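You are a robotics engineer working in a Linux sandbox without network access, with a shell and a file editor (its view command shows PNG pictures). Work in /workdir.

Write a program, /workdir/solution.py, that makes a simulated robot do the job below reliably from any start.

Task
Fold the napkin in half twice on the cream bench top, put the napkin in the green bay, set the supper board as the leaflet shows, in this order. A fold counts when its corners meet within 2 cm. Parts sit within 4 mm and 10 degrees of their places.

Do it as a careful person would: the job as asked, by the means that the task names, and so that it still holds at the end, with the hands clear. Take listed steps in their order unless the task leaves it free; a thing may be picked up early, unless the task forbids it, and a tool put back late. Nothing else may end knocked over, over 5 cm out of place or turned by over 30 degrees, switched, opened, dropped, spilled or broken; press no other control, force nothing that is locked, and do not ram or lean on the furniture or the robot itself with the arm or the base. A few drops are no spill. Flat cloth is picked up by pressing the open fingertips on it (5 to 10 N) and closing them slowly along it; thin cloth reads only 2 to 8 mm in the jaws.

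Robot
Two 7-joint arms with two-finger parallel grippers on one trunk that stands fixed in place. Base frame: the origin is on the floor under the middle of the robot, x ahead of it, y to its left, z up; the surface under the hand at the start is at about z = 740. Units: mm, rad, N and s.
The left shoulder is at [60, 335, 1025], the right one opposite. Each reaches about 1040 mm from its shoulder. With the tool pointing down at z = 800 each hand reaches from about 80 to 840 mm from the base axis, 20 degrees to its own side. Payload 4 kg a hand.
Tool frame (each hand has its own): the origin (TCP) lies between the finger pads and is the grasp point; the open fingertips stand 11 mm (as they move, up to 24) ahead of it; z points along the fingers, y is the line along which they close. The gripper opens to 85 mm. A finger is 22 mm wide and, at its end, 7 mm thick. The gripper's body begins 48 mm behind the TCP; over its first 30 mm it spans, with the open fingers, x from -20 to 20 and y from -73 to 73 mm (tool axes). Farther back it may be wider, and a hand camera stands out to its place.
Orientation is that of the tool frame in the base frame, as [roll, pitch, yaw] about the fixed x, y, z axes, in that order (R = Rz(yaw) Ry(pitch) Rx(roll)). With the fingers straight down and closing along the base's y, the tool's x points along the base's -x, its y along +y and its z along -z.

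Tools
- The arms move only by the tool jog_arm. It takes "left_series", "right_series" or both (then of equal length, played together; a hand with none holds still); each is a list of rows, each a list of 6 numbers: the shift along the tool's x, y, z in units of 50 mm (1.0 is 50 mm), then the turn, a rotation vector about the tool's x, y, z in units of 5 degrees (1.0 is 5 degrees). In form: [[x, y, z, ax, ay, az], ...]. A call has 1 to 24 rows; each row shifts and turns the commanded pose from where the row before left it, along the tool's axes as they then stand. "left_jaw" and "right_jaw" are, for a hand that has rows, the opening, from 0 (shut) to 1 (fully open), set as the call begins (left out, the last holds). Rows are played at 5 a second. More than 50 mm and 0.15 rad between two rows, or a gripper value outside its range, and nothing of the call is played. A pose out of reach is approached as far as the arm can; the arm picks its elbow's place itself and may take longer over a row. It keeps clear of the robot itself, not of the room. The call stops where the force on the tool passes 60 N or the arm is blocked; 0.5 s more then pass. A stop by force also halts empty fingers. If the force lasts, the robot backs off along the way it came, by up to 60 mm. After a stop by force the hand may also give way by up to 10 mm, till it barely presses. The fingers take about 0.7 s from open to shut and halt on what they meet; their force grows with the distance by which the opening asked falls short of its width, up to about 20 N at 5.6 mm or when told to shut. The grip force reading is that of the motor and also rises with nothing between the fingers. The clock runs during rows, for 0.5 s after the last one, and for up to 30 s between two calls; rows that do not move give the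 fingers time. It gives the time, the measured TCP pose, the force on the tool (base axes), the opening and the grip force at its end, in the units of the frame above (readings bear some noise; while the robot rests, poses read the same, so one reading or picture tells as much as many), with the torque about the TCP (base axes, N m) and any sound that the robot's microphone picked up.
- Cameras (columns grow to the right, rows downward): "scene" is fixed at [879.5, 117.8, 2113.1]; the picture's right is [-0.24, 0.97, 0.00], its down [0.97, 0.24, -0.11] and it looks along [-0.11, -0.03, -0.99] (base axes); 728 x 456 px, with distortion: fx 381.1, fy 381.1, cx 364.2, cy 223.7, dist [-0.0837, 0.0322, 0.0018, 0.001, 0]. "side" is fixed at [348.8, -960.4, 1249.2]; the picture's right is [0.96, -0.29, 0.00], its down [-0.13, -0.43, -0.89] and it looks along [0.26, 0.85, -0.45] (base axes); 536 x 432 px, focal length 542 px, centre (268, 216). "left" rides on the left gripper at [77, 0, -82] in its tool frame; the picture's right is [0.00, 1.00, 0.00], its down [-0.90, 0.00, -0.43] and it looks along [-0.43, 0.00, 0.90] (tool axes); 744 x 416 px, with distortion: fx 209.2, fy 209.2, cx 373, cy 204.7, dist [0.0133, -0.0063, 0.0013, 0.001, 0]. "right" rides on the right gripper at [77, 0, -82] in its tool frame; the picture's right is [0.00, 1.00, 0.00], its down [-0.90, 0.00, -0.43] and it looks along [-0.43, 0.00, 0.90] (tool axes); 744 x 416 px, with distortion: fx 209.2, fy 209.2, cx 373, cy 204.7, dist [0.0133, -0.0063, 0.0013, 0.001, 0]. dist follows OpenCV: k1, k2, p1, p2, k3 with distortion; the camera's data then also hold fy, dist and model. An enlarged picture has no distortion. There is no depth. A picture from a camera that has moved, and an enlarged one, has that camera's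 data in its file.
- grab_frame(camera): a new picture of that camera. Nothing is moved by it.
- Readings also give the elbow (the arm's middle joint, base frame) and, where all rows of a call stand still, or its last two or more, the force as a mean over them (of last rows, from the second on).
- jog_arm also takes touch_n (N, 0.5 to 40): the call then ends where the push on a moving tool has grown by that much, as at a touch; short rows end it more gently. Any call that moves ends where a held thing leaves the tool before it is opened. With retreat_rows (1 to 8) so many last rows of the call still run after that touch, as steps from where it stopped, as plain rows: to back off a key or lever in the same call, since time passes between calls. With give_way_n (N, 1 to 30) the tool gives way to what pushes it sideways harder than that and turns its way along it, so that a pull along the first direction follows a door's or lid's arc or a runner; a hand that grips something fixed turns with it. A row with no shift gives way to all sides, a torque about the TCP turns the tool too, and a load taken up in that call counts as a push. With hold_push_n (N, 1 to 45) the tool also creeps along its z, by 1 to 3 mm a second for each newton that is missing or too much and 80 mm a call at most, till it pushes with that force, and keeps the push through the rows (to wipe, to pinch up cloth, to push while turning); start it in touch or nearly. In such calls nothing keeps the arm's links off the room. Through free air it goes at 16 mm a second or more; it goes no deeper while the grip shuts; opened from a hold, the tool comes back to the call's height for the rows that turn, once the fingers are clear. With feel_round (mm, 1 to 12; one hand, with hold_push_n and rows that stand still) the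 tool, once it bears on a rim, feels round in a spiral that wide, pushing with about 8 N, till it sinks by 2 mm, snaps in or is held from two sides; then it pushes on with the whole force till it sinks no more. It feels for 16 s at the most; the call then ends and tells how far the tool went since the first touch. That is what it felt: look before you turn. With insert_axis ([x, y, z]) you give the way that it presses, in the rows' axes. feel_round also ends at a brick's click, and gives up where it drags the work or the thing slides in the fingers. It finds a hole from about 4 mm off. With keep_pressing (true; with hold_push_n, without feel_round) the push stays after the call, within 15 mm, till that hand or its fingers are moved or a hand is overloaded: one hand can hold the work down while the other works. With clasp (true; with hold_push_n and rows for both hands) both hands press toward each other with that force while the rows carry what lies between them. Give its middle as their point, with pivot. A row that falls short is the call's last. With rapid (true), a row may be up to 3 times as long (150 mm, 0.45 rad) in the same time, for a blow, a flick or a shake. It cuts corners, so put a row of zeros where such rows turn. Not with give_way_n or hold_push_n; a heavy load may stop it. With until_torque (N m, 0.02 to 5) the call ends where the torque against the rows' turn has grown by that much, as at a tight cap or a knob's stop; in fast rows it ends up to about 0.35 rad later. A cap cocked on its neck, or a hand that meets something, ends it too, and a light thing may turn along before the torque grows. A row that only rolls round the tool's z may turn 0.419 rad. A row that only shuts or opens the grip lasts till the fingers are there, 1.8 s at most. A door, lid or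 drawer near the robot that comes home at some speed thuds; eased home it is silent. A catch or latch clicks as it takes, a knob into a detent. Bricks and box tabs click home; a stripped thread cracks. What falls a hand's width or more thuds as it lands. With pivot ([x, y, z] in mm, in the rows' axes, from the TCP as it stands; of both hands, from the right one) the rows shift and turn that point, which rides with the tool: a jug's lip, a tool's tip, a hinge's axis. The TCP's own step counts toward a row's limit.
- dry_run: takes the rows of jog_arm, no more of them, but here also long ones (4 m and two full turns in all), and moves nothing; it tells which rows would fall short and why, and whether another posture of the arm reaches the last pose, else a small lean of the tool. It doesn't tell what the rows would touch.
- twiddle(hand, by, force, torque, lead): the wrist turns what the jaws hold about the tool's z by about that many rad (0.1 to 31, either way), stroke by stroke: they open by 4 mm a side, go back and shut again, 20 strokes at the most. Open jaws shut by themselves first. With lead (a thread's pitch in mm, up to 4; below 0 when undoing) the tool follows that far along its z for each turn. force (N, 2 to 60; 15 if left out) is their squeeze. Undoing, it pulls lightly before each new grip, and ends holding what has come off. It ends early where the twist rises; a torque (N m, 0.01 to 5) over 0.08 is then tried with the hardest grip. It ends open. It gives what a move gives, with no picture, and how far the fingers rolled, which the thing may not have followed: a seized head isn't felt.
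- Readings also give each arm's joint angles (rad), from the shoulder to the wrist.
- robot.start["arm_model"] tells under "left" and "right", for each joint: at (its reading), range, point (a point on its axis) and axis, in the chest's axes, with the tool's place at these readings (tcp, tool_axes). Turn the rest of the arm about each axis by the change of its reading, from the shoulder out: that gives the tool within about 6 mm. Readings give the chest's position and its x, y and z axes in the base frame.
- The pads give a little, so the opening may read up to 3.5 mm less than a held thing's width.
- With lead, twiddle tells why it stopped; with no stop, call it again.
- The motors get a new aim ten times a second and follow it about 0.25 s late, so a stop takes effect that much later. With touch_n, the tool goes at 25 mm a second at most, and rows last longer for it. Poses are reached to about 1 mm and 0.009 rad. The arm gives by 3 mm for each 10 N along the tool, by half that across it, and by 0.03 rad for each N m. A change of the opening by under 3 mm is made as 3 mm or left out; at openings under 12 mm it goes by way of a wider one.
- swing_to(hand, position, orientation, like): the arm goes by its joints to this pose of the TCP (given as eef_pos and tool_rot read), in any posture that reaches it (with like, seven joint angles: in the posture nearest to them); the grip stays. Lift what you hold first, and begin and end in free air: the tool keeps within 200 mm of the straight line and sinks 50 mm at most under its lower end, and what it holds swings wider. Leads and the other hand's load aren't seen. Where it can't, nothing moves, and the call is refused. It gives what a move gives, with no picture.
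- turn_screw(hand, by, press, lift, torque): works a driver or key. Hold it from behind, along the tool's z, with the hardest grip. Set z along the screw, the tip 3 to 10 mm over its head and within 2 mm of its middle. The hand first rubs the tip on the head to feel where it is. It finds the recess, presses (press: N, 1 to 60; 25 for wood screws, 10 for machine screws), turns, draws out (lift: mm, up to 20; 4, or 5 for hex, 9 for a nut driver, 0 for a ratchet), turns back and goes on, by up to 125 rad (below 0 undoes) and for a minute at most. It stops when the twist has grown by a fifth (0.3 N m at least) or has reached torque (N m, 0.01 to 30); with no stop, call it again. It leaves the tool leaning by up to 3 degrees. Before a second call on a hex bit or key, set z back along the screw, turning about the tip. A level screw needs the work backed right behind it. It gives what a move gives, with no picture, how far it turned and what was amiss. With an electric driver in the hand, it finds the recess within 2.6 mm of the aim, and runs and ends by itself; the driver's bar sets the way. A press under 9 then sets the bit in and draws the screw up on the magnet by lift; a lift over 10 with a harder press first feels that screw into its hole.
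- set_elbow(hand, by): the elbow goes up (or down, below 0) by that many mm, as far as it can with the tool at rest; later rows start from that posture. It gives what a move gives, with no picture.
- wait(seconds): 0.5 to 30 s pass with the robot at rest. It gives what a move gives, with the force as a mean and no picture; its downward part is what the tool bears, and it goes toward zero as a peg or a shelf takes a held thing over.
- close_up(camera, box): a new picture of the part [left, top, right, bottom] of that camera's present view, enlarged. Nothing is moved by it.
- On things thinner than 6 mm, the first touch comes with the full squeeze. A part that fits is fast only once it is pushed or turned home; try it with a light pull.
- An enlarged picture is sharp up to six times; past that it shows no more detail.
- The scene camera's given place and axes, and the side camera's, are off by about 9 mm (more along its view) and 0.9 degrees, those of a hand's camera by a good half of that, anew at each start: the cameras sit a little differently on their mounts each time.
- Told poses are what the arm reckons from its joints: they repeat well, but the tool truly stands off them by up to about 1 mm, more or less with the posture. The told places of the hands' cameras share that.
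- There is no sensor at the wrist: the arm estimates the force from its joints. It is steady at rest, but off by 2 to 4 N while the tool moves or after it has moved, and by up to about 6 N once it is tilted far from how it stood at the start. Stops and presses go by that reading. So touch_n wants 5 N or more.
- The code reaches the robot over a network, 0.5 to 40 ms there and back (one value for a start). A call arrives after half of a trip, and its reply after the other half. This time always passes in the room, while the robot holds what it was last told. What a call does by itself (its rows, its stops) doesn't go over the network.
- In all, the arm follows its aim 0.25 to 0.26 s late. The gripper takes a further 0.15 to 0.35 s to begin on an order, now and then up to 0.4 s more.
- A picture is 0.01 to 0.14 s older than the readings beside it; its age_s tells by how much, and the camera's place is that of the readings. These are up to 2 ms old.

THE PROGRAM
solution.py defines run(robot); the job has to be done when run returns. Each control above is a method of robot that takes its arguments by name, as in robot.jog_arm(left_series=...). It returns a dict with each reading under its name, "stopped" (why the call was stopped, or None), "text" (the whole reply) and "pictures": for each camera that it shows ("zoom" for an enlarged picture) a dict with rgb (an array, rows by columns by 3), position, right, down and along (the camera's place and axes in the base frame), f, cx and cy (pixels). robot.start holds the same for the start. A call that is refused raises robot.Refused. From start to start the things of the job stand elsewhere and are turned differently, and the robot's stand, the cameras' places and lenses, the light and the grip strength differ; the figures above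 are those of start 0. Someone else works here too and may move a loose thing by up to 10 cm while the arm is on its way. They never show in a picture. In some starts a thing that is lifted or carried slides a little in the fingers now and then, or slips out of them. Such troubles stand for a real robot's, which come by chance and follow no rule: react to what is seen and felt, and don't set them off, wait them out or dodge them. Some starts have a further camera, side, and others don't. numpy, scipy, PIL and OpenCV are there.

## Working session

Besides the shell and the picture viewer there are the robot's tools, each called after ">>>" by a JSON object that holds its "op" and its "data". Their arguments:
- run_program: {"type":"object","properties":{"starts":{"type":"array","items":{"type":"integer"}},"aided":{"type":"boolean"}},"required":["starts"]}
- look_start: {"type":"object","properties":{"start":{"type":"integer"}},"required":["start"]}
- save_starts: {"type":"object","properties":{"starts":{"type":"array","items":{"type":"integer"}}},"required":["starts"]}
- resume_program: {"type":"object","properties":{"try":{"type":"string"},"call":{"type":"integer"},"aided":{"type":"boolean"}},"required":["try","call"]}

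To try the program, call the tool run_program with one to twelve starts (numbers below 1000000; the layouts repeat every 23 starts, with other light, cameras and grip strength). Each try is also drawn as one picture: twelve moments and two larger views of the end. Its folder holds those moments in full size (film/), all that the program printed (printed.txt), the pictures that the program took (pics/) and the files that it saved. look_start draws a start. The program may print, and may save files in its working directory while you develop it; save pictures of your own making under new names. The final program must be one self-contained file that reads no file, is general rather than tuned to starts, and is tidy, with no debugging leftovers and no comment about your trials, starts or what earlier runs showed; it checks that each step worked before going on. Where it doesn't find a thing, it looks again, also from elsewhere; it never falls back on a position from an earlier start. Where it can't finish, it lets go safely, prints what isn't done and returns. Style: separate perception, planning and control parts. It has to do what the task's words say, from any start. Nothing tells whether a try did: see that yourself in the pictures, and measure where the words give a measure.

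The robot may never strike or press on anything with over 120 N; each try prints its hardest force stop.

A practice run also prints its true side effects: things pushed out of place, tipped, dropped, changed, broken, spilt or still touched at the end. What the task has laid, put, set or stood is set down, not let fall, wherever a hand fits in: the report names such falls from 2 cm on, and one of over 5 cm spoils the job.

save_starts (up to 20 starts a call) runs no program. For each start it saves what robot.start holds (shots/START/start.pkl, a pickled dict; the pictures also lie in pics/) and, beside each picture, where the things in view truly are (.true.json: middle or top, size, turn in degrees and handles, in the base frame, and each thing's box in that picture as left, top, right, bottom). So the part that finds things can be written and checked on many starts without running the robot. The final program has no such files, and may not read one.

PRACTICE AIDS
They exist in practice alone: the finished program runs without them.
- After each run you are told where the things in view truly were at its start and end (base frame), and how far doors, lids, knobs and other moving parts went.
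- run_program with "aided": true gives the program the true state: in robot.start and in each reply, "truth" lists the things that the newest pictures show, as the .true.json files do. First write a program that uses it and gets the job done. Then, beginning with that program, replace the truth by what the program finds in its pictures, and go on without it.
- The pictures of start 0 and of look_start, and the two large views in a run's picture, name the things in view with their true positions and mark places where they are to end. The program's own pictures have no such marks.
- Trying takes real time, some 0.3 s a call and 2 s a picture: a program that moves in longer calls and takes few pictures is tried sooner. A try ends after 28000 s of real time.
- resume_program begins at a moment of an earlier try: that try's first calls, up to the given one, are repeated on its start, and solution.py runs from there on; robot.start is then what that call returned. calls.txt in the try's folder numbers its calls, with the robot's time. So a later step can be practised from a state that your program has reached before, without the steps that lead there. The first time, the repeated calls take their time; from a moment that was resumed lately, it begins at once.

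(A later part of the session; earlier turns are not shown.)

```bash
cd /workdir; cat src/4*.py
```

```text
# ---------------------------------------------------------------- the napkin

def find_front(view, front):
    """Corrects a frame on the bench's front edge by a view from over the bench. None if the edge doesn't show."""
    xs, ys = np.arange(-45, 45.1, 0.5), np.arange(-300, 301, 5.0)
    warmth = view.sample(view.rgb[..., 0] - view.rgb[..., 2], front.out([[(x, y, 0) for x in xs] for y in ys]))
    rise = np.nan_to_num(warmth[:, 8:] - warmth[:, :-8])
    shows = rise.max(1) > 12
    if shows.sum() < 40:
        return None
    xs, ys = xs[rise.argmax(1) + 4][shows], ys[shows]
    fit = least_squares(lambda line: line[0] - line[1] * ys / LEVER - xs, [np.median(xs), 0], loss="cauchy")
    return front.along(fit.x[0]).turned(fit.x[1] / LEVER) if np.sum(np.abs(fit.fun) < 1.5) > 35 else None


def cloth_mask(view, points):
    """Which of a two-dimensional array of points show the napkin's red."""
    red, yellow = view.sample(view.red, points), view.sample(view.yellow, points)
    return (red > 0.5) & (yellow < 0.3) | (red > 0.33) & (yellow < 0.06)


def under_fingers(tool):
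    """Points just beneath the shut fingertips of a level hand, to its camera's side. A layer that they missed hangs there."""
    return tool.out([[(x, -np.sign(tool.R[2, 1]) * y, tip_length(0)) for x in range(12, 25, 2)] for y in range(6, 12)])


@dataclass
class Tip:
    """A point of the napkin's outline. `lattice` tells how much it looks like a true corner."""
    p: np.ndarray
    outward: float
    angle: float
    lattice: float

    @property
    def plain(self):
        """A corner that lies flat shows its cell."""
        return self.lattice > 0.42

    @property
    def true(self):
        """A pleated corner is sharper than any fold's end."""
        return self.plain or self.angle < 1.3

    @property
    def spot(self):
        """Where it is pinched."""
        return above(self.p - INSET * toward(self.outward))


@dataclass
class Hem:
    """An edge of the napkin: a frame at its middle with x pointing into the cloth, and half its length."""
    frame: Pose
    half: float
    flaws: tuple = (0.0, 0.0)   # how far its left and its right corner are out of true

    @staticmethod
    def between(left, right, flaws=(0.0, 0.0)):
        return Hem(Pose.level((left + right) / 2, bearing(left - right) - np.pi / 2), norm(flat(left - right)) / 2, flaws)

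    @property
    def whole(self):
        """Whether it is a whole side of the napkin, and not the end of the once folded strip."""
        return self.half > SIDE / 3

    @property
    def height(self):
        return 2.0 if self.whole else 4.5

    @property
    def fault(self):
        """The worst of its flaws, counting what it lacks in length."""
        return max(*self.flaws, abs(self.half - (SIDE - 6 if self.whole else STRIP[0]) / 2))

    def corners(self):
        return self.frame.out([(0, side * self.half, 0) for side in SIDES])

    def at(self, frame):
        return replace(self, frame=frame)


class Cloth:
    """The napkin as it shows from above: its outline, and the white lines on it."""
    STEP = 1.5

    def __init__(self, view, frame, half):
        self.frame, self.half = frame, half
        points = grid(frame, half, half, self.STEP)
        red, mask = view.sample(view.red, points), cloth_mask(view, points).astype(np.uint8)
        mask = cv2.morphologyEx(cv2.morphologyEx(mask, cv2.MORPH_CLOSE, disc(9)), cv2.MORPH_OPEN, disc(3))
        contours = cv2.findContours(mask, cv2.RETR_EXTERNAL, cv2.CHAIN_APPROX_NONE)[0]
        contour = max(contours, key=cv2.contourArea, default=np.zeros((1, 1, 2), np.int32))
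        self.mask = cv2.drawContours(np.zeros_like(mask), [contour], 0, 1, -1)
        self.share = self.mask.sum() * (self.STEP / SIDE) ** 2
        if self.share < 0.05:
            raise Unseen("the napkin does not show")
        unseen = np.pad(np.isnan(red), 1, constant_values=True)
        self.whole = not np.any(unseen & (cv2.dilate(np.pad(self.mask, 1), disc(5)) > 0))
        self.middle = points[self.mask > 0].mean(0)
        self.white = np.nan_to_num(1 - red / np.nanpercentile(red[self.mask > 0], 65))
        self.outline = self.even(points[contour[:, 0, 1], contour[:, 0, 0]])

    @staticmethod
    def even(points, pitch=2.0):
        """A closed line, smoothed and counterclockwise, with its points evenly spaced."""
        points = sum(np.roll(points, shift, 0) for shift in (-1, 0, 1)) / 3
        if np.cross(points - points[0], np.roll(points, -1, 0) - points[0])[:, 2].sum() < 0:
            points = points[::-1]
        points = np.vstack([points, points[:1]])
        along = np.r_[0, np.cumsum(np.linalg.norm(np.diff(points, axis=0), axis=1))]
        return np.column_stack([np.interp(np.arange(0, along[-1], pitch), along, axis) for axis in points.T])

    def sample(self, image, points):
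        """One of its images at a two-dimensional array of points."""
        cells = ((self.frame.into(points)[..., :2] + self.half) / self.STEP - 0.5).astype(np.float32)
        return cv2.remap(image.astype(np.float32), cells[..., 1], cells[..., 0], cv2.INTER_LINEAR)

    def depth(self, point, outward):
        """How far the napkin goes back from a point."""
        return float(np.max((point - self.outline) @ toward(outward)))

    def reach(self, frame):
        """How far the outline goes along a frame's x axis; 0 if it doesn't cross that."""
        local = frame.into(self.outline)
        near = local[np.abs(local[:, 1]) < 9, 0]
        return float(np.median(near[near > near.max() - 15])) if near.size else 0.0

    def white_line(self, frame):
        """The x of the white line that crosses a frame's x axis close by its origin; NaN if none shows."""
        offsets = np.arange(-18, 18.1, 0.5)
        points = frame.out([[(x, y, 0) for x in offsets] for y in range(-18, 19, 2)])
        profile = np.median(self.sample(self.white, points), axis=0)
        weights = np.maximum(profile - 0.6 * profile.max(), 0) * (np.abs(offsets - offsets[profile.argmax()]) < 7)
        return float(weights @ offsets / weights.sum()) if profile.max() - profile.min() > 0.25 else np.nan

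    def ledge(self, frame, line=1):
        """How far the outline lies past the top layer's hem that a frame's x axis points to, by a white line."""
        return 6 - self.white_line(frame.along(self.reach(frame) - HEM - (line - 1) * CELL - 6))

    def within_corner(self, frame, side):
        """Frames within the corner near a frame's origin that point to its two edges: back along x, and to that side."""
        inner = frame.along(32, -32 * side)
        for _ in range(2):
            inner = inner.along(32 - self.reach(inner.turned(np.pi)))
            inner = inner.along(0, side * (self.reach(inner.turned(side * np.pi / 2)) - 32))
        return inner.turned(np.pi), inner.turned(side * np.pi / 2)

    def corner(self, hem, side, front):
        """Where a corner of a hem truly lies, and how far it is out of true.

        Of two layers the mean counts. A hem that droops past the bench's front edge is
        measured by its second white line, and counts as if it stuck straight out.
        """
        back, aside = self.within_corner(hem.frame.along(0, side * hem.half), side)
        outward = back.R[:, 0] + aside.R[:, 0]
        square = back.p + 32 * outward
        near = self.outline[np.argsort(np.linalg.norm(self.outline - square, axis=1))]
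        tip = near[np.argmax(near[:15] @ outward)] + 1.5 * outward
        ledges = np.nan_to_num([self.ledge(back), self.ledge(aside)], nan=CELL / 2)
        insets = np.clip(ledges - 3, 0, 16) / 2
        if front.into(near[:70])[:, 0].min() < -4:
            tip, ledges[0] = square, 0.0
            insets[0] = np.nan_to_num(-11 - self.white_line(back.along(32 + 11 - HEM - CELL)))
        flaw = max(np.abs(ledges).max(), norm(flat(tip - square)))
        return above(tip - insets[0] * back.R[:, 0] - insets[1] * aside.R[:, 0]), float(flaw)

    def hem(self, expected, front):
        """The hem that lies about where one is expected."""
        for _ in range(2):
            points, flaws = zip(*(self.corner(expected, side, front) for side in SIDES))
            expected = Hem.between(*points, flaws)
        return expected

    def gap(self, frame, side, folds):
        """How far apart the napkin's own corners lie, after so many folds, at the corner near a frame's origin.

        Where a fold lies behind a hem, a lower layer that doesn't show lacks what the top one has too much.
        """
        misses = []
        for index, edge in enumerate(self.within_corner(frame, side)):
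            excess = self.reach(edge) + self.reach(edge.turned(np.pi)) - HALF_FOLDED
            misses.append(max(abs(np.nan_to_num(self.ledge(edge), nan=SIDE)), 1.4 * excess * (index < folds)))
        return float(np.hypot(*misses))

    def box(self):
        """The rectangle that fits the outline: its frame, with x along the shorter side, and half sizes."""
        middle, sides, degrees = cv2.minAreaRect(self.outline[:, :2].astype(np.float32))

        def misses(values):
            local = np.abs(Pose.level(values[:2], values[2] / LEVER).into(self.outline)[:, :2])
            return (local - values[3:]).max(1)

        start = [*middle, np.radians(degrees) * LEVER, *np.divide(sides, 2)]
        x, y, turn, *half = least_squares(misses, start, loss="cauchy", f_scale=3.0).x
        frame = Pose.level((x, y), turn / LEVER + np.pi / 2 * (half[0] > half[1]))
        return frame, np.sort(half)

    def askew(self, *sides):
        """By how much its outline differs from a rectangle with these sides, the shorter first."""
        frame, half = self.box()
        misses = (np.abs(frame.into(self.outline)[:, :2]) - half).max(1)
        return float(max(np.abs(2 * half - sides).max(), np.percentile(np.abs(misses), 90)))

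    def line_strength(self, corner, edge, across):
        """How plainly a white line runs along an edge, a cell away from it."""
        along = np.linspace(6, 62, 20)
        offsets = np.array([(near, near + slant) for near in np.arange(31, 45, 1.5) for slant in np.arange(-9, 10, 3)])
        away = offsets[:, :1] + (offsets[:, 1:] - offsets[:, :1]) * along / 62
        points = corner + along[:, None] * edge + away[..., None] * across
        line = self.sample(self.white, points) - self.sample(self.white, points - 9 * across)
        return float(np.percentile(line, 30, axis=1).max())

    def tips(self):
        """The outline's sharp points, the likeliest true corner first."""
        line = self.outline
        ahead, behind = (np.roll(line, -24 * sign, 0) - np.roll(line, -4 * sign, 0) for sign in (1, -1))
        angles = np.arctan2(np.cross(ahead, behind)[:, 2], (ahead * behind).sum(1)) % (2 * np.pi)
        bulge = np.cross(np.roll(line, -9, 0) - line, np.roll(line, 9, 0) - line)[:, 2] / -np.linalg.norm(
            np.roll(line, -9, 0) - np.roll(line, 9, 0), axis=1)
        tips = []
        for index in np.argsort(bulge):
            if bulge[index] > -4.5:
                break
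            if angles[index] < 2.4 and all(norm(line[index] - tip.p) > 35 for tip in tips):
                first, second = unit(ahead[index]), unit(behind[index])
                outward = bearing(first) + angles[index] / 2 + np.pi
                point = line[index] + 3 * toward(outward)
                lattice = min(self.line_strength(point, first, second), self.line_strength(point, second, first))
                tips.append(Tip(point, wrap(outward), angles[index], lattice))
        return sorted(tips, key=lambda tip: -tip.lattice)

    def hems(self):
        """The edges that may be whole hems of the napkin. A corner that doesn't show plainly counts as flawed."""
        found = []
        for left, right in permutations(self.tips(), 2):
            hem = Hem.between(left.p, right.p, tuple(0.0 if tip.plain else 12.0 if tip.true else 30.0 for tip in (left, right)))
            askew = [wrap(tip.outward - hem.frame.yaw - side * 0.75 * np.pi) for tip, side in zip((left, right), SIDES)]
            if (0.8 < 2 * hem.half / SIDE < 1.07 and np.abs(askew).max() < 0.6 and sum(hem.flaws) < 50
                    and hem.frame.into(self.outline)[:, 0].min() > -40):
                found.append(hem)
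        return found
```

```bash
cd /workdir; cat src/1*.py; grep -n "hems\|slide\|pull\|hem " runs/111_start220/log.txt | head -60; cat ed.py
```

```text
"""Folds a napkin twice, lays it in the green bay and sets the supper board.

Parts of this file: geometry, knowledge of the things, perception, planning, control, the job.
Lengths are in mm and angles in rad. Heights named z count from the floor, others from the bench.
"""
from contextlib import suppress
from dataclasses import dataclass, replace
from itertools import permutations, product

import cv2
import numpy as np
from scipy.optimize import least_squares
from scipy.spatial.transform import Rotation

# ======================================================================================
# Geometry
# ======================================================================================

TOP = 740.0
UP = np.array([0.0, 0.0, 1.0])
HANDS = ("left", "right")
SIDES = (1, -1)     # the sign of y on each hand's side


class Failure(Exception):
    """A step could not be done."""


class Unfolded(Failure):
    """The napkin has lost its folds."""


class Unseen(Failure):
    """A thing does not show where it was looked for."""


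def other(hand):
    return HANDS[1 - HANDS.index(hand)]


def rot(vector):
    return Rotation.from_rotvec(vector).as_matrix()


def rotvec(matrix):
    return Rotation.from_matrix(matrix).as_rotvec()


def spin(angle):
    return rot(UP * angle)


def norm(vector):
    return float(np.linalg.norm(vector))


def unit(vector):
    return np.asarray(vector, float) / max(norm(vector), 1e-9)


def wrap(angle, period=2 * np.pi):
    return (angle + period / 2) % period - period / 2


def bearing(vector):
    vector = np.asarray(vector, float)
    return np.arctan2(vector[..., 1], vector[..., 0])


def toward(angle):
    return np.stack([np.cos(angle), np.sin(angle), 0.0 * angle], -1)


def flat(vector):
    return np.array([vector[0], vector[1], 0.0])


def above(point, height=0.0):
    """The point at this height over the bench top."""
    return np.array([point[0], point[1], TOP + height])


@dataclass
class Pose:
    """A place and a set of axes (as columns)."""
    p: np.ndarray
    R: np.ndarray

    @staticmethod
    def level(point, yaw, height=0.0):
        return Pose(above(point, height), spin(yaw))

    @property
    def yaw(self):
        return bearing(self.R[:, 0])

    def out(self, local):
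        return np.asarray(local, float) @ self.R.T + self.p

    def into(self, points):
        return (np.asarray(points, float) - self.p) @ self.R

    def __matmul__(self, other):
        return Pose(self.out(other.p), self.R @ other.R)

    def inverse(self):
        return Pose(-self.p @ self.R, self.R.T)

    def moved(self, shift):
        return Pose(self.p + shift, self.R)

    def raised(self, height):
        return self.moved(UP * height)

    def turned(self, angle):
        return Pose(self.p, self.R @ spin(angle))

    def along(self, x, y=0.0, z=0.0):
        return Pose(self.out([x, y, z]), self.R)

    def blend(self, other, share):
        return Pose(self.p + share * (other.p - self.p),
                    self.R @ rot(share * rotvec(self.R.T @ other.R)))


def lathe(profile, count=48):
    """Points on a solid of revolution about z, from its (radius, height) profile."""
    angle = np.linspace(0, 2 * np.pi, count, endpoint=False)
    return np.vstack([np.c_[r * np.cos(angle), r * np.sin(angle), np.full(count, h)]
                      for r, h in profile])


8:  hems None
9:  pull [[82, 49], [142, 214], [297, 299], [485, 249]]
15:  hems ([[530.0, 242.0], [283.0, 392.0]], (12.0, 0.0))
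16:  slide {'left': [[290, 347], [244, 349]]}
19:  hems ([[520.0, 284.0], [232.0, 392.0]], (0.0, 0.0))
20:  slide {'left': [[248, 349], [89, 325]]}
23:  hems ([[370.0, 393.0], [66.0, 358.0]], (0.0, 0.0))
24:  slide {'left': [[100, 327], [39, 283]]}
27:  hems ([[290.0, 411.0], [-0.0, 308.0]], (0.0, 0.0))
28:  slide {'left': [[274, 368], [320, 361]]}
31:  hems ([[341.0, 402.0], [36.0, 338.0]], (0.0, 0.0))
32:  slide {'left': [[73, 310], [37, 279]]}
35:  hems ([[290.0, 411.0], [-1.0, 304.0]], (0.0, 0.0))
36:  slide {'left': [[274, 368], [320, 360]]}
39:  hems ([[340.0, 400.0], [36.0, 337.0]], (0.0, 0.0))
40:  slide {'left': [[73, 309], [38, 278]]}
43:  hems ([[288.0, 411.0], [-2.0, 302.0]], (0.0, 0.0))
44:  slide {'left': [[272, 368], [318, 361]]}
47:  hems ([[340.0, 401.0], [36.0, 338.0]], (0.0, 0.0))
48:  slide {'left': [[72, 310], [37, 280]]}
51:  hems ([[288.0, 411.0], [-2.0, 305.0]], (0.0, 0.0))
52:  slide {'left': [[272, 368], [318, 361]]}
55:  hems ([[339.0, 401.0], [35.0, 338.0]], (0.0, 0.0))
56:  slide {'left': [[72, 310], [36, 279]]}
59:  hems ([[289.0, 409.0], [-1.0, 306.0]], (0.0, 0.0))
60:  slide {'left': [[273, 366], [319, 359]]}
63:  hems ([[338.0, 400.0], [37.0, 341.0]], (0.0, 0.0))
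64:  slide {'left': [[74, 312], [38, 282]]}
67:  hems ([[289.0, 408.0], [-1.0, 307.0]], (0.0, 0.0))
68:  slide {'left': [[273, 365], [319, 358]]}
71:  hems ([[341.0, 398.0], [39.0, 342.0]], (0.0, 0.0))
72:  slide {'left': [[75, 313], [39, 284]]}
75:  hems ([[293.0, 407.0], [0.0, 309.0]], (0.0, 0.0))
76:  slide {'left': [[276, 365], [322, 356]]}
79:  hems ([[343.0, 398.0], [41.0, 344.0]], (0.0, 0.0))
80:  slide {'left': [[76, 315], [40, 286]]}
83:  hems ([[296.0, 407.0], [2.0, 312.0]], (0.0, 0.0))
84:  slide {'left': [[278, 364], [324, 355]]}
87:  hems ([[345.0, 397.0], [41.0, 346.0]], (0.0, 0.0))
88:  slide {'left': [[77, 317], [40, 287]]}
90:the job failed: no hem of the napkin could be laid bare
def sub(path, old, new, count=1):
    s=open(path).read(); assert old in s, (path, old[:50]); open(path,'w').write(s.replace(old,new,count))
def cut(path, a, b, new):
    s=open(path).read(); i=s.index(a); j=s.index(b,i) if b else len(s); open(path,'w').write(s[:i]+new+s[j:])
G,T,V,VC,P,PC,C,JB,JC=('src/'+n+'.py' for n in '1_geometry 2_things 3_perception 4_perception_cloth 5_planning 6_planning_cloth 7_control 8_job_board 9_job_cloth'.split())
```

```bash
cd /workdir; cat src/7*.py; sed -n 1,110p src/5*.py; cat t47.py | head -60
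```

```text
# ======================================================================================
# Control
# ======================================================================================

STILL = [[0.0] * 6]
TOUCH = 5.0
TWISTED = (0.9, 1.7, 0.9, 1.7, 1.7, 1.7, 1.7)   # how far each joint may be from the plain posture


class Rig:
    """The robot's arms and cameras."""

    def __init__(self, robot):
        self.robot = robot
        self.reading = start = robot.start
        self.arms = {hand: Arm(start["arm_model"][hand], np.array(start["chest position"])) for hand in HANDS}
        self.mounts = {camera: np.zeros(6) for camera in start["pictures"]}
        self.tints = {camera: np.zeros(2) for camera in start["pictures"]}
        self.lenses = {camera: View(picture, np.zeros(6), (0, 0)) for camera, picture in start["pictures"].items()}
        self.cameras = {hand: self.pose(hand).inverse() @ self.lenses[hand].told for hand in HANDS}

    def pose(self, hand):
        return Pose(np.array(self.reading[hand + "_eef_pos"], float),
                    Rotation.from_euler("xyz", self.reading[hand + "_tool_rot"]).as_matrix())

    def width(self, hand):
        return self.reading[hand + "_width"]

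    def holds(self, *hands):
        """Whether there is cloth between the shut fingers of all these hands."""
        return all(self.width(hand) > 0.6 for hand in hands)

    def look(self, camera, points=None):
        """An enlarged view that holds these points, or the whole view."""
        lens = self.lenses[camera]
        size = np.array(lens.rgb.shape[1::-1])
        low, high = np.zeros(2), size
        if points is not None:
            if camera in HANDS:
                lens.told = self.pose(camera) @ self.cameras[camera]
            lens.remount(self.mounts[camera])
            pixels = np.clip(lens.project(np.reshape(points, (-1, 3))), 0, size)
            half = size / 2 * np.clip(np.max(np.ptp(pixels, axis=0) / size), 1 / 6, 1)
            middle = np.clip((pixels.min(0) + pixels.max(0)) / 2, half, size - half)
            low, high = middle - half, middle + half
        return self.enlarge(camera, (*low, *high))

    def enlarge(self, camera, box):
        reply = self.robot.close_up(camera=camera, box=[int(round(value)) for value in box])
        return View(reply["pictures"]["zoom"], self.mounts[camera], self.tints[camera])

    def play(self, rows, opening=None, **options):
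        """Plays the rows of each hand. Returns why they were stopped, or None."""
        for first in range(0, len(next(iter(rows.values()))), 24):
            series = {hand + "_series": rows[hand][first:first + 24] for hand in rows}
            if opening is not None:
                series.update({hand + "_jaw": float(np.clip(opening / OPENING, 0, 1)) for hand in rows})
            self.reading = self.robot.jog_arm(**series, **options)
            if self.reading["stopped"]:
                break
        return self.reading["stopped"]

    def rows(self, ways, step, turn):
        """The rows that take the hands through their lists of poses, in step with each other."""
        now = {hand: self.pose(hand) for hand in ways}
        rows = {hand: [] for hand in ways}
        for goals in zip(*ways.values()):
            legs = {hand: (goal.p - now[hand].p, rotvec(now[hand].R.T @ goal.R)) for hand, goal in zip(ways, goals)}
            count = int(np.ceil(max(max(norm(shift) / step, norm(twist) / turn) for shift, twist in legs.values()) - 1e-4))
            for hand, (shift, twist) in legs.items():
                for index in range(count):
                    axes = now[hand].R @ rot(twist * index / count)
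                    rows[hand].append((np.r_[shift @ axes / 50, twist / np.radians(5)] / count).tolist())
            now = dict(zip(ways, goals))
        return {hand: rows[hand] or STILL for hand in rows}

    def follow(self, ways, step=45.0, turn=0.145, opening=None, **options):
        return self.play(self.rows(ways, step, turn), opening, **options)

    def could_follow(self, hand, poses):
        """Whether a hand would get through these poses from where it stands. Nothing moves."""
        rows = self.rows({hand: poses[::-1 - len(poses) // 24][::-1]}, 1000, np.pi)[hand]
        reply = self.robot.dry_run(**{hand + "_series": rows})
        DBG("   dry", reply["text"][:150]) if "every row" not in reply["text"] else None
        return hand + " hand would fall short" not in reply

    def move(self, hand, *poses, **options):
        return self.follow({hand: poses}, **options)

    def way(self, hand, goal, start=None):
        return self.arms[hand].way(start or self.pose(hand), goal, self.reading[hand + "_joint angles"][6])

    def travel(self, hand, goal, clear=140.0, **options):
        """Goes to a pose by way of at least this height over the bench."""
        start, arm = self.pose(hand), self.arms[hand]
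        if norm(flat(goal.p - start.p)) < 25 and norm(rotvec(start.R.T @ goal.R)) < 0.2:
            return self.move(hand, goal, **options)
        ends = [pose.raised(max(0.0, TOP + clear - pose.p[2])) for pose in (start, goal)]
        stop = self.move(hand, ends[0], *self.way(hand, ends[1], ends[0]), goal, **options)
        if stop or (arm.reaches(goal) and norm(self.pose(hand).p - goal.p) > 15):
            self.move(hand, self.pose(hand).raised(30))
            stop = self.move(hand, *self.way(hand, ends[1]), goal)
        return stop

    def settle(self, hand, goal, **options):
        """Goes to a pose nearby and corrects till the tool is there."""
        for _ in range(3):
            self.move(hand, goal, **options)
            if norm(self.pose(hand).p - goal.p) < 0.3:
                break

    def pause(self, hands, rows=1, opening=None, **options):
        return self.play({hand: STILL * rows for hand in hands}, opening, **options)

    def grip(self, hands, opening, **options):
        """Sends the fingers to an opening and waits till they have come to rest."""
        self.pause(hands, 4, opening, **options)
        for _ in range(8):
            before = [self.width(hand) for hand in hands]
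            self.pause(hands, 2, **options)
            if np.allclose([self.width(hand) for hand in hands], before, atol=0.35):
                break

    def touch(self, hand, goal, slack, step=3.0):
        """Goes toward a pose till the tool meets something.

        The force reading can feign a touch, so one that comes more than `slack` early must repeat.
        """
        for _ in range(4):
            before = self.pose(hand).p
            stopped = self.move(hand, goal, step=step, touch_n=TOUCH)
            here = self.pose(hand).p
            if not stopped or norm(here - goal.p) < slack or norm(here - before) < 0.8:
                break

    def downward(self, *hands):
        """Straight down, in the axes of these hands' tools as nearly as may be."""
        return unit(sum(-UP @ self.pose(hand).R for hand in hands)).tolist()

    def swing(self, hand, goal):
        """Goes to a pose in free air by the joints, into the arm's plainest posture. Returns whether that could be done."""
        with suppress(self.robot.Refused):
            self.reading = self.robot.swing_to(hand=hand, position=goal.p.tolist(), like=self.arms[hand].posture(goal),
                                               orientation=Rotation.from_matrix(goal.R).as_euler("xyz").tolist())
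        return self.is_at(hand, goal)

    def rest(self, *hands):
        """Takes hands out of the way, and out of any twisted posture."""
        for hand in hands:
            arm = self.arms[hand]
            goal = arm.rest_pose()
            if norm(self.pose(hand).p - goal.p) > 20:
                self.travel(hand, goal, clear=250)
                angles = np.array(self.reading[hand + "_joint angles"])
                if angles[5] < 0:
                    self.swing(hand, arm.rest_pose(1.3))
                if angles[5] < 0 or np.any(np.abs(angles - arm.posture(goal)) > TWISTED):
                    self.swing(hand, goal)
                    DBG("   twisted", hand, angles.round(2).tolist(), np.round(self.reading[hand + "_joint angles"], 2).tolist())

    def stand_down(self):
        """Sets down whatever the hands hold, and takes them out of the way."""
        for hand in HANDS:
            if self.holds(hand) and self.reading[hand + "_grasp_force"] > 2:
                pose = self.pose(hand)
                self.touch(hand, Pose(above(pose.p, 15), pose.R), 0, step=5)
                self.grip([hand], self.width(hand) + 2 * SPARE)
                self.move(hand, self.pose(hand).raised(120), step=20)
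        self.rest(*HANDS)

    def view_from_above(self, hand, point, distance, half, turn=0.0, lean=0.44):
        """Takes the hand's camera over a point and returns a view of the square round it."""
        pose = self.arms[hand].vantage(self.cameras[hand], point, distance, turn, lean)
        self.travel(hand, pose)
        self.pause([hand])
        return self.look(hand, point + lathe(((half, 0),), 8))

    def view_past_fingers(self, hand, point, distance):
        """Takes the hand's camera over a point and returns the part of its view that the fingers leave free."""
        self.travel(hand, self.arms[hand].vantage(self.cameras[hand], point, distance, lean=0.15, aim=0.3))
        self.pause([hand])
        lens = self.lenses[hand]
        bottom = lens.centre[1] + 0.16 * lens.f
        half = bottom / 2 * lens.rgb.shape[1] / lens.rgb.shape[0]
        return self.enlarge(hand, (lens.centre[0] - half, 0, lens.centre[0] + half, bottom))

    def hover(self, hand, goal, opening, clear=140.0, onward=()):
        """Brings a hand to a pose in free air, in another posture of the arm if it falls short there or on its way onward."""
        self.travel(hand, goal, clear, opening=opening)
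        if not self.is_at(hand, goal) or (onward and not self.could_follow(hand, onward)):
            DBG("  short", hand, self.pose(hand).p - goal.p, np.round(self.reading[hand + "_joint angles"], 2).tolist())
            self.swing(hand, goal.raised(60))
            self.move(hand, goal)
        if not self.is_at(hand, goal):
            raise Failure("the napkin is out of reach")

    def is_at(self, hand, goal):
        pose = self.pose(hand)
        return norm(pose.p - goal.p) < 8 and norm(rotvec(pose.R.T @ goal.R)) < 0.15

    def press(self, ways, opening, push):
        """Brings each hand's fingertips down on cloth, to about its way's first pose. Returns the options that keep up the push."""
        poses = {hand: way[0] for hand, way in ways.items()}
        for hand, pose in poses.items():
            self.hover(hand, pose.raised(60), opening, onward=ways[hand])
        self.follow({hand: [pose.raised(20)] for hand, pose in poses.items()}, step=20)
        bias = np.mean([self.reading[hand + "_ft_force"][2] for hand in poses])
        for hand, pose in poses.items():
            self.touch(hand, pose.raised(-10), 20)
        hold = dict(hold_push_n=float(np.clip(push + bias / 2, 2, 35)), insert_axis=self.downward(*poses))
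        self.pause(poses, 2 + int(push / 5), **hold)
        DBG("   press", bias, [(self.pose(h).p - p.p, self.reading[h + "_ft_force"], round(np.degrees(np.arccos(min(1, -p.R[2, 2]))))) for h, p in poses.items()])
        return hold

    def stroke(self, ways, opening, push):
        """Presses on cloth at each hand's first pose, slides it along through the others and lifts off."""
        hold = self.press(ways, opening, push)
        self.follow({hand: [pose.raised(self.pose(hand).p[2] - poses[0].p[2]) for pose in poses[1:]]
                     for hand, poses in ways.items()}, step=12, turn=0.1, **hold)
        self.follow({hand: [self.pose(hand).raised(70)] for hand in ways})

    def drag(self, hand, way, opening, push, step):
        """Pinches the cloth at a way's first pose and takes it through the others. Returns whether the pinch caught it."""
        hold = self.press({hand: way}, opening, push)
        self.pause([hand], 2, 0, **hold)
        for _ in range(4):
            before = self.width(hand)
            self.pause([hand], 2, **hold)
            if abs(self.width(hand) - before) < 0.35:
                break
        self.move(hand, self.pose(hand).raised(5 + 0.3 * push), step=6)
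        caught = self.holds(hand)
        DBG("  pinch", [(hand, self.width(hand), self.reading[hand + "_grasp_force"])])
        if caught:
            self.move(hand, *way[1:], step=step, turn=0.12)
        return caught

    def unpinch(self, hand, opening, push=3.0):
        """Sets a hand's pleat down and smooths it out as the fingers open."""
        if abs(self.pose(hand).R[2, 1]) < 0.08:
            self.touch(hand, self.pose(hand).raised(-35), 30)
            self.pause([hand], 3, opening, hold_push_n=push, insert_axis=self.downward(hand))
        else:
            self.move(hand, self.pose(hand).raised(-10))
            self.pause([hand], 3, 22)
        self.move(hand, self.pose(hand).raised(70), step=20)


# ======================================================================================
# Planning
# ======================================================================================

OPENING = 85.0
WRIST = 310.0       # from the TCP back to the wrist
REACH = 715.0       # the farthest that the wrist should be from the shoulder
PAD = 11.0          # half a finger's width
HOVER = 75.0        # how far over its grasp a hand stops to look
SPARE = 12.0        # how much wider than a part the fingers open


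def price(option):
    """The figure that an option is rated by, which comes first in it."""
    return option[0]


def tip_length(opening):
    """How far the fingertips stand ahead of the TCP."""
    return float(np.interp(opening, (0, 25, 42, 64, 85), (23.9, 23.9, 22.0, 17.6, 11.0)))


def tool_axes(side, lean=0.0, roll=0.0):
    """Fingers down and the camera toward `side`; a lean points the fingers that way too."""
    return spin(side) @ rot([roll, 0, 0]) @ rot([0, -lean, 0]) @ np.diag([1.0, -1.0, -1.0])


class Arm:
    """What an arm can reach."""

    def __init__(self, model, chest):
        self.shoulder = np.array(model["point"][1]) + chest
        self.pan_sign = np.sign(model["axis"][0][2])
        self.roll_sign = np.sign(np.dot(model["axis"][6], model["tool_axes"][2]))

    def stretch(self, pose):
        return norm(pose.out([0, 0, -WRIST]) - self.shoulder)

    def reaches(self, *poses):
        return all(self.stretch(pose) < REACH for pose in poses)

    def outward(self, point):
        return bearing(point - self.shoulder)

    def posture(self, pose):
        """Rough joint angles for a pose, from which each joint has room: the elbow up and a little out.

        For a tool that is near level the forearm rolls outward, so that the wrist bends sideways.
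        """
        level = 1 + pose.R[2, 2]
        pan = self.pan_sign * self.outward(pose.out([0, 0, -WRIST]))
        return [float(angle) for angle in (pan - 0.3, 0.8, -0.4, 1.8, 0.3 + 1.8 * level, 1.0, 0.0)]

    def way(self, start, goal, last_joint):
        """Poses from start to goal that roll the wrist the way which keeps it off its stops."""
        change = Rotation.from_matrix(start.R.T @ goal.R).as_quat()
        twist = wrap(2 * np.arctan2(change[2], change[3]))
        swing = rotvec(start.R.T @ goal.R @ spin(-twist))
        drift = wrap(self.outward(goal.p) - self.outward(start.p))
        twist = min((twist, twist - np.sign(twist) * 2 * np.pi),
                    key=lambda turn: abs(last_joint + self.roll_sign * (turn + drift)))
        count = int(1 + np.hypot(twist, norm(swing)) / 0.28)
        return [Pose(start.p + share * (goal.p - start.p), start.R @ rot(share * swing) @ spin(share * twist))
                for share in np.arange(1, count + 1) / count]

    def rest_pose(self, lean=0.2):
        """A pose out of the way. The wrist stays where it is for any lean, and is about straight at 1.3."""
        side = np.sign(self.shoulder[1]) * 0.75
        return Pose(above(self.shoulder + 308 * toward(side), 664), tool_axes(side, lean)).along(0, 0, WRIST)

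    def vantage(self, camera, point, distance, turn=0.0, lean=0.44, aim=0.12):
        """A tool pose whose camera faces the point from about this far, leaning as much as it must."""
        side = self.outward(point)
        for extra in np.arange(0, 0.9, 0.04):
            axes = rot(-(lean + extra) * toward(side + np.pi / 2)) @ tool_axes(side + turn)
            sight = axes @ camera.R @ unit([0, -aim, 1])
            pose = Pose(point - distance * sight - axes @ camera.p, axes)
            if self.reaches(pose):
                break
        while not self.reaches(pose):
            pose = pose.moved(-10 * toward(side))
        return pose


def gripper_points(opening):
    """Points on the outside of the fingers, the gripper's body and the camera, in the tool frame."""
    tip, half = tip_length(opening), opening / 2
    sections = [(PAD, half, tip), (PAD, half + 7, tip), (PAD, half + 12, tip - 12), (PAD, half + 13, tip - 30),
                (18, half + 28, tip - 48), (20, 25, -48), (20, 73, -55), (38, 60, -90)]
    points = [(sx * x, sy * y, z) for x, y, z in sections for sx in (-1, 0, 1) for sy in (-1, 1)]
    points += [(x, y, z) for x, z in ((50, -72), (75, -64), (100, -72)) for y in (-24, 0, 24)]
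    return np.array(points, float)


def columns(part):
    """Rows of x, y, radius and top z of upright cylinders that hold a part."""
    kind, pose = part.kind, part.pose
    if kind is CARROT:
        centres = pose.out([(x, 0, 9) for x in np.linspace(-45, 45, 7)])
        return np.c_[centres[:, :2], np.linspace(15, 10, 7), centres[:, 2] + np.linspace(17, 7, 7)]
    centres = pose.out([(0, 0, h) for h in np.linspace(0, kind.height, 4)])
    top = centres[:, 2].max() + kind.radius * norm(pose.R[:2, 2])
    return np.c_[centres[:, :2], np.full(4, kind.radius), np.full(4, top)]


class Surroundings:
    """The things that a hand has to keep clear of."""

    def __init__(self, bench, board, parts):
        self.bench, self.board = bench, board
exec(open('t30.py').read())
def get(d,names):
    return [k for k in looks(d) if k['name'] in names]
if __name__=='__main__':
    ims=[]
    for d,names in (('111_start249',('o05','o06')),('111_start226',('o05','o06'))):
        for k in get(d,names):
            v=k['view'](); fr=Pose.level(k['bench'].out([-250,340,0]),k['bench'].yaw,2); c=Cloth(v,fr,380)
            fr=Pose.level(k['bench'].out([-320,340,0]),k['bench'].yaw,2)
            pts=grid(fr,70,190,0.25)[::-1,::-1]
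            im=np.nan_to_num(np.dstack([v.sample(v.rgb[...,j],pts) for j in (2,1,0)])).astype(np.uint8).copy()
            f=lambda P:(int((190-fr.into(P)[1])*4),int((70-fr.into(P)[0])*4))
            for q in c.outline[::2]: cv2.circle(im,f(q),1,(255,0,0),-1)
            for q in k['C']: cv2.circle(im,f(q),4,(0,160,0),-1)
            ims.append(cv2.resize(im,None,fx=.6,fy=.6,interpolation=cv2.INTER_AREA)); print(d,k['name'],fr.into(v.eye.p).round())
    tile(ims,2)
```

```bash
cd /workdir; cat t41.py | head -40; sed -n 104,140p src/5*.py; cat st2.py; grep -h "slide {'[a-z]*': \[\[[-0-9, ]*\], \[[-0-9, ]*\]\]}" runs/111_*/log.txt | wc -l
```

```text
import sys
sys.argv=sys.argv[:1]
exec(open('t36.py').read().split("if __name__")[0].replace("def DBG(*a): print(*a)","def DBG(*a): pass"))
soft=lambda c:1.2*(c.tilt-.25)+.6*c.swing**2
for s in (0,1,2,3,4,5,7,9,10,13,15,19,20,21):
    arms,room,front,bench=setup(s); nap=np.array([t for t in things(s) if t['name']=='napkin'][0]['centre'],float)
    lead=min(HANDS,key=lambda h:norm(nap-arms[h].shoulder)); o=[s,lead]
    for pl in (None,lead):
        f=plan_station(arms,room,front,front.out([150,330,0]),75,pl); cost,cl=plan_clamps(arms,room,f,75,pl)
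        o+=['| y',front.into(f.p)[1].round(),'cost',round(cost,2),[(round(k.swing,1),k.tilt,round(taking_cost(arms,room,k,f)-soft(k),2),[round(k.arm.stretch(p)) for p in k.entry(f)[::3]]) for k in cl]]
    print(*o)


class Surroundings:
    """The things that a hand has to keep clear of."""

    def __init__(self, bench, board, parts):
        self.bench, self.board = bench, board
        self.columns = np.vstack([np.array([[0.0, 0.0, 0.0, 0.0]])] + [columns(part) for part in parts])

    def gaps(self, points, deck):
        """How far each point lies beside, and how far over, each part, the board (up to `deck`) and its bay."""
        local = self.board.into(points)
        aside = [np.linalg.norm(points[:, None, :2] - self.columns[:, :2], axis=2) - self.columns[:, 2],
                 (np.abs(local[:, :2]) - BOARD_HALF).max(1), np.abs(local[:, :2] - BAY_MIDDLE[:2]).max(1) - BAY_HALF - 6]
        return np.column_stack(aside), points[:, 2:] - np.r_[self.columns[:, 3], TOP + deck, TOP + BAY_WALL + 6]

    def clearance(self, points):
        return float(np.maximum(*self.gaps(points, DECK - 4)).min())

    def lift(self, points, margin=13.0):
        """How much these points must rise to pass clear of everything."""
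        aside, over = self.gaps(points, DECK + RIM)
        return float(np.max(margin - over[aside < margin], initial=0.0))

    def cost(self, points):
        """Grows as the points come near a thing, or near the leaflet at the back of the bench."""
        local = self.bench.into(points)
        beyond = max(0.0, np.max(local[:, 0] - 0.3 * local[:, 2]) - 30)
        clearance = self.clearance(points)
        return 0.03 * max(0.0, 12 - clearance) + 0.5 * max(0.0, 3 - clearance) + 0.01 * beyond


def grip_on(kind, side, lean, roll=0.0):
    """The tool's pose in a part's frame when it holds that part."""
    axes = tool_axes(side, lean, roll)
    tip = tip_length(kind.grip_width)
    contact = np.array([-np.clip(20 * np.sin(lean), -5, 5), 0, tip - 4])
import sys,re,glob,json
import numpy as np
def C(l):
    m=re.findall(r'\[\[-?\d+,-?\d+,-?\d+\].*\]\]',l); return np.array(json.loads(m[-1])) if m else None
def mx(c): return int(max(np.linalg.norm(a-b) for a in c for b in c))
for run in sys.argv[1:]:
  for d in sorted(glob.glob(f'runs/{run}_start*'),key=lambda d:int(d.split('start')[1])):
    try: L=open(d+'/log.txt').read().split('\n')
    except OSError: continue
    out='';hem=None;takes=0
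    for l in L:
        w=l.split()
        if not w: continue
        c=C(l)
        if re.match(r'o\d\d ',l): share=w[3]; hem=None if 'CUT' not in l and hem is None else hem
        if w[0]=='hems' and w[1]!='None': hem=np.array(eval(re.search(r'(\[\[.*?\]\])',l).group(1))); src='w'
        if w[0]=='hem': hem=np.array(eval(re.search(r'(\[\[.*?\]\])',l).group(1))); src='s'
        if w[0]=='TAKEN': takes+=1; sh=share
        if w[0]=='shut': shut=c
        if w[0]=='lower': low=np.array(eval(re.search(r'(\[\[.*?\]\])',l).group(1))); lowt=c
        if w[0]=='FOLD1' and c is not None:
            top=sorted([k for k in range(4) if lowt[k,2]>40],key=lambda k:-lowt[k,1]); bot=sorted([k for k in range(4) if lowt[k,2]<=40],key=lambda k:-lowt[k,1])
            g=(c[top]-c[bot]); fl=[int(float(x)) for x in l.split('[')[1].split(']')[0].split()]
            out+='n%d sh%s %s half%.0f topErr%s lowErr%s gap%s=%d meas%s'%(takes,sh,src,np.linalg.norm(hem[0]-hem[1])/2,(shut[top,:2]-hem).astype(int).tolist(),(lowt[bot,:2]-low).astype(int).tolist(),g[:,:2].tolist(),np.linalg.norm(g,axis=1).max(),fl[:2])
        if w[0]=='FOLD2' and c is not None: out+=' F2=%d'%mx(c)
        if w[:2]==['in','bay'] and c is not None: out+=' B=%d'%mx(c)
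    if out: print(d[5:].replace('start',''),out.replace(', ',',')[:170])
102
```

```bash
cd /workdir; for d in runs/111_* runs/093_* runs/092_*; do echo -n "$d: "; awk '/TAKEN/{exit} /pull/{printf "P"} /slide/{ if ($0 ~ /left.*right|right.*left/) printf "2"; else printf "1"} /  hem /{printf "h"}' $d/log.txt; echo; done
```

```text
runs/111_start208: PP112hh
runs/111_start210: P22h
runs/111_start211: P22P12
runs/111_start212: P11112h
runs/111_start217: P12
runs/111_start220: P1111111111111111111
runs/111_start226: P1122h
runs/111_start227: 
runs/111_start231: P112hh
runs/111_start235: P1112h
runs/111_start249: P122h
runs/111_start250: P112h
runs/093_start47: P112h
runs/093_start56: P22h
runs/093_start71: P122h
runs/093_start72: P22h
runs/093_start73: P122h
runs/093_start75: P122h
runs/093_start76: P22h
runs/093_start77: P12h
runs/093_start82: P11222h
runs/093_start84: P12h
runs/093_start86: PP122h
runs/093_start89: P112h
runs/092_start46: P12h
runs/092_start47: PP112h
runs/092_start51: P12h
runs/092_start55: PP12h2h
runs/092_start56: P22h
runs/092_start57: P122h
runs/092_start58: P122h
runs/092_start60: P22h
runs/092_start61: P12h
runs/092_start62: P122h
runs/092_start65: P1122h
runs/092_start66: P112h
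```

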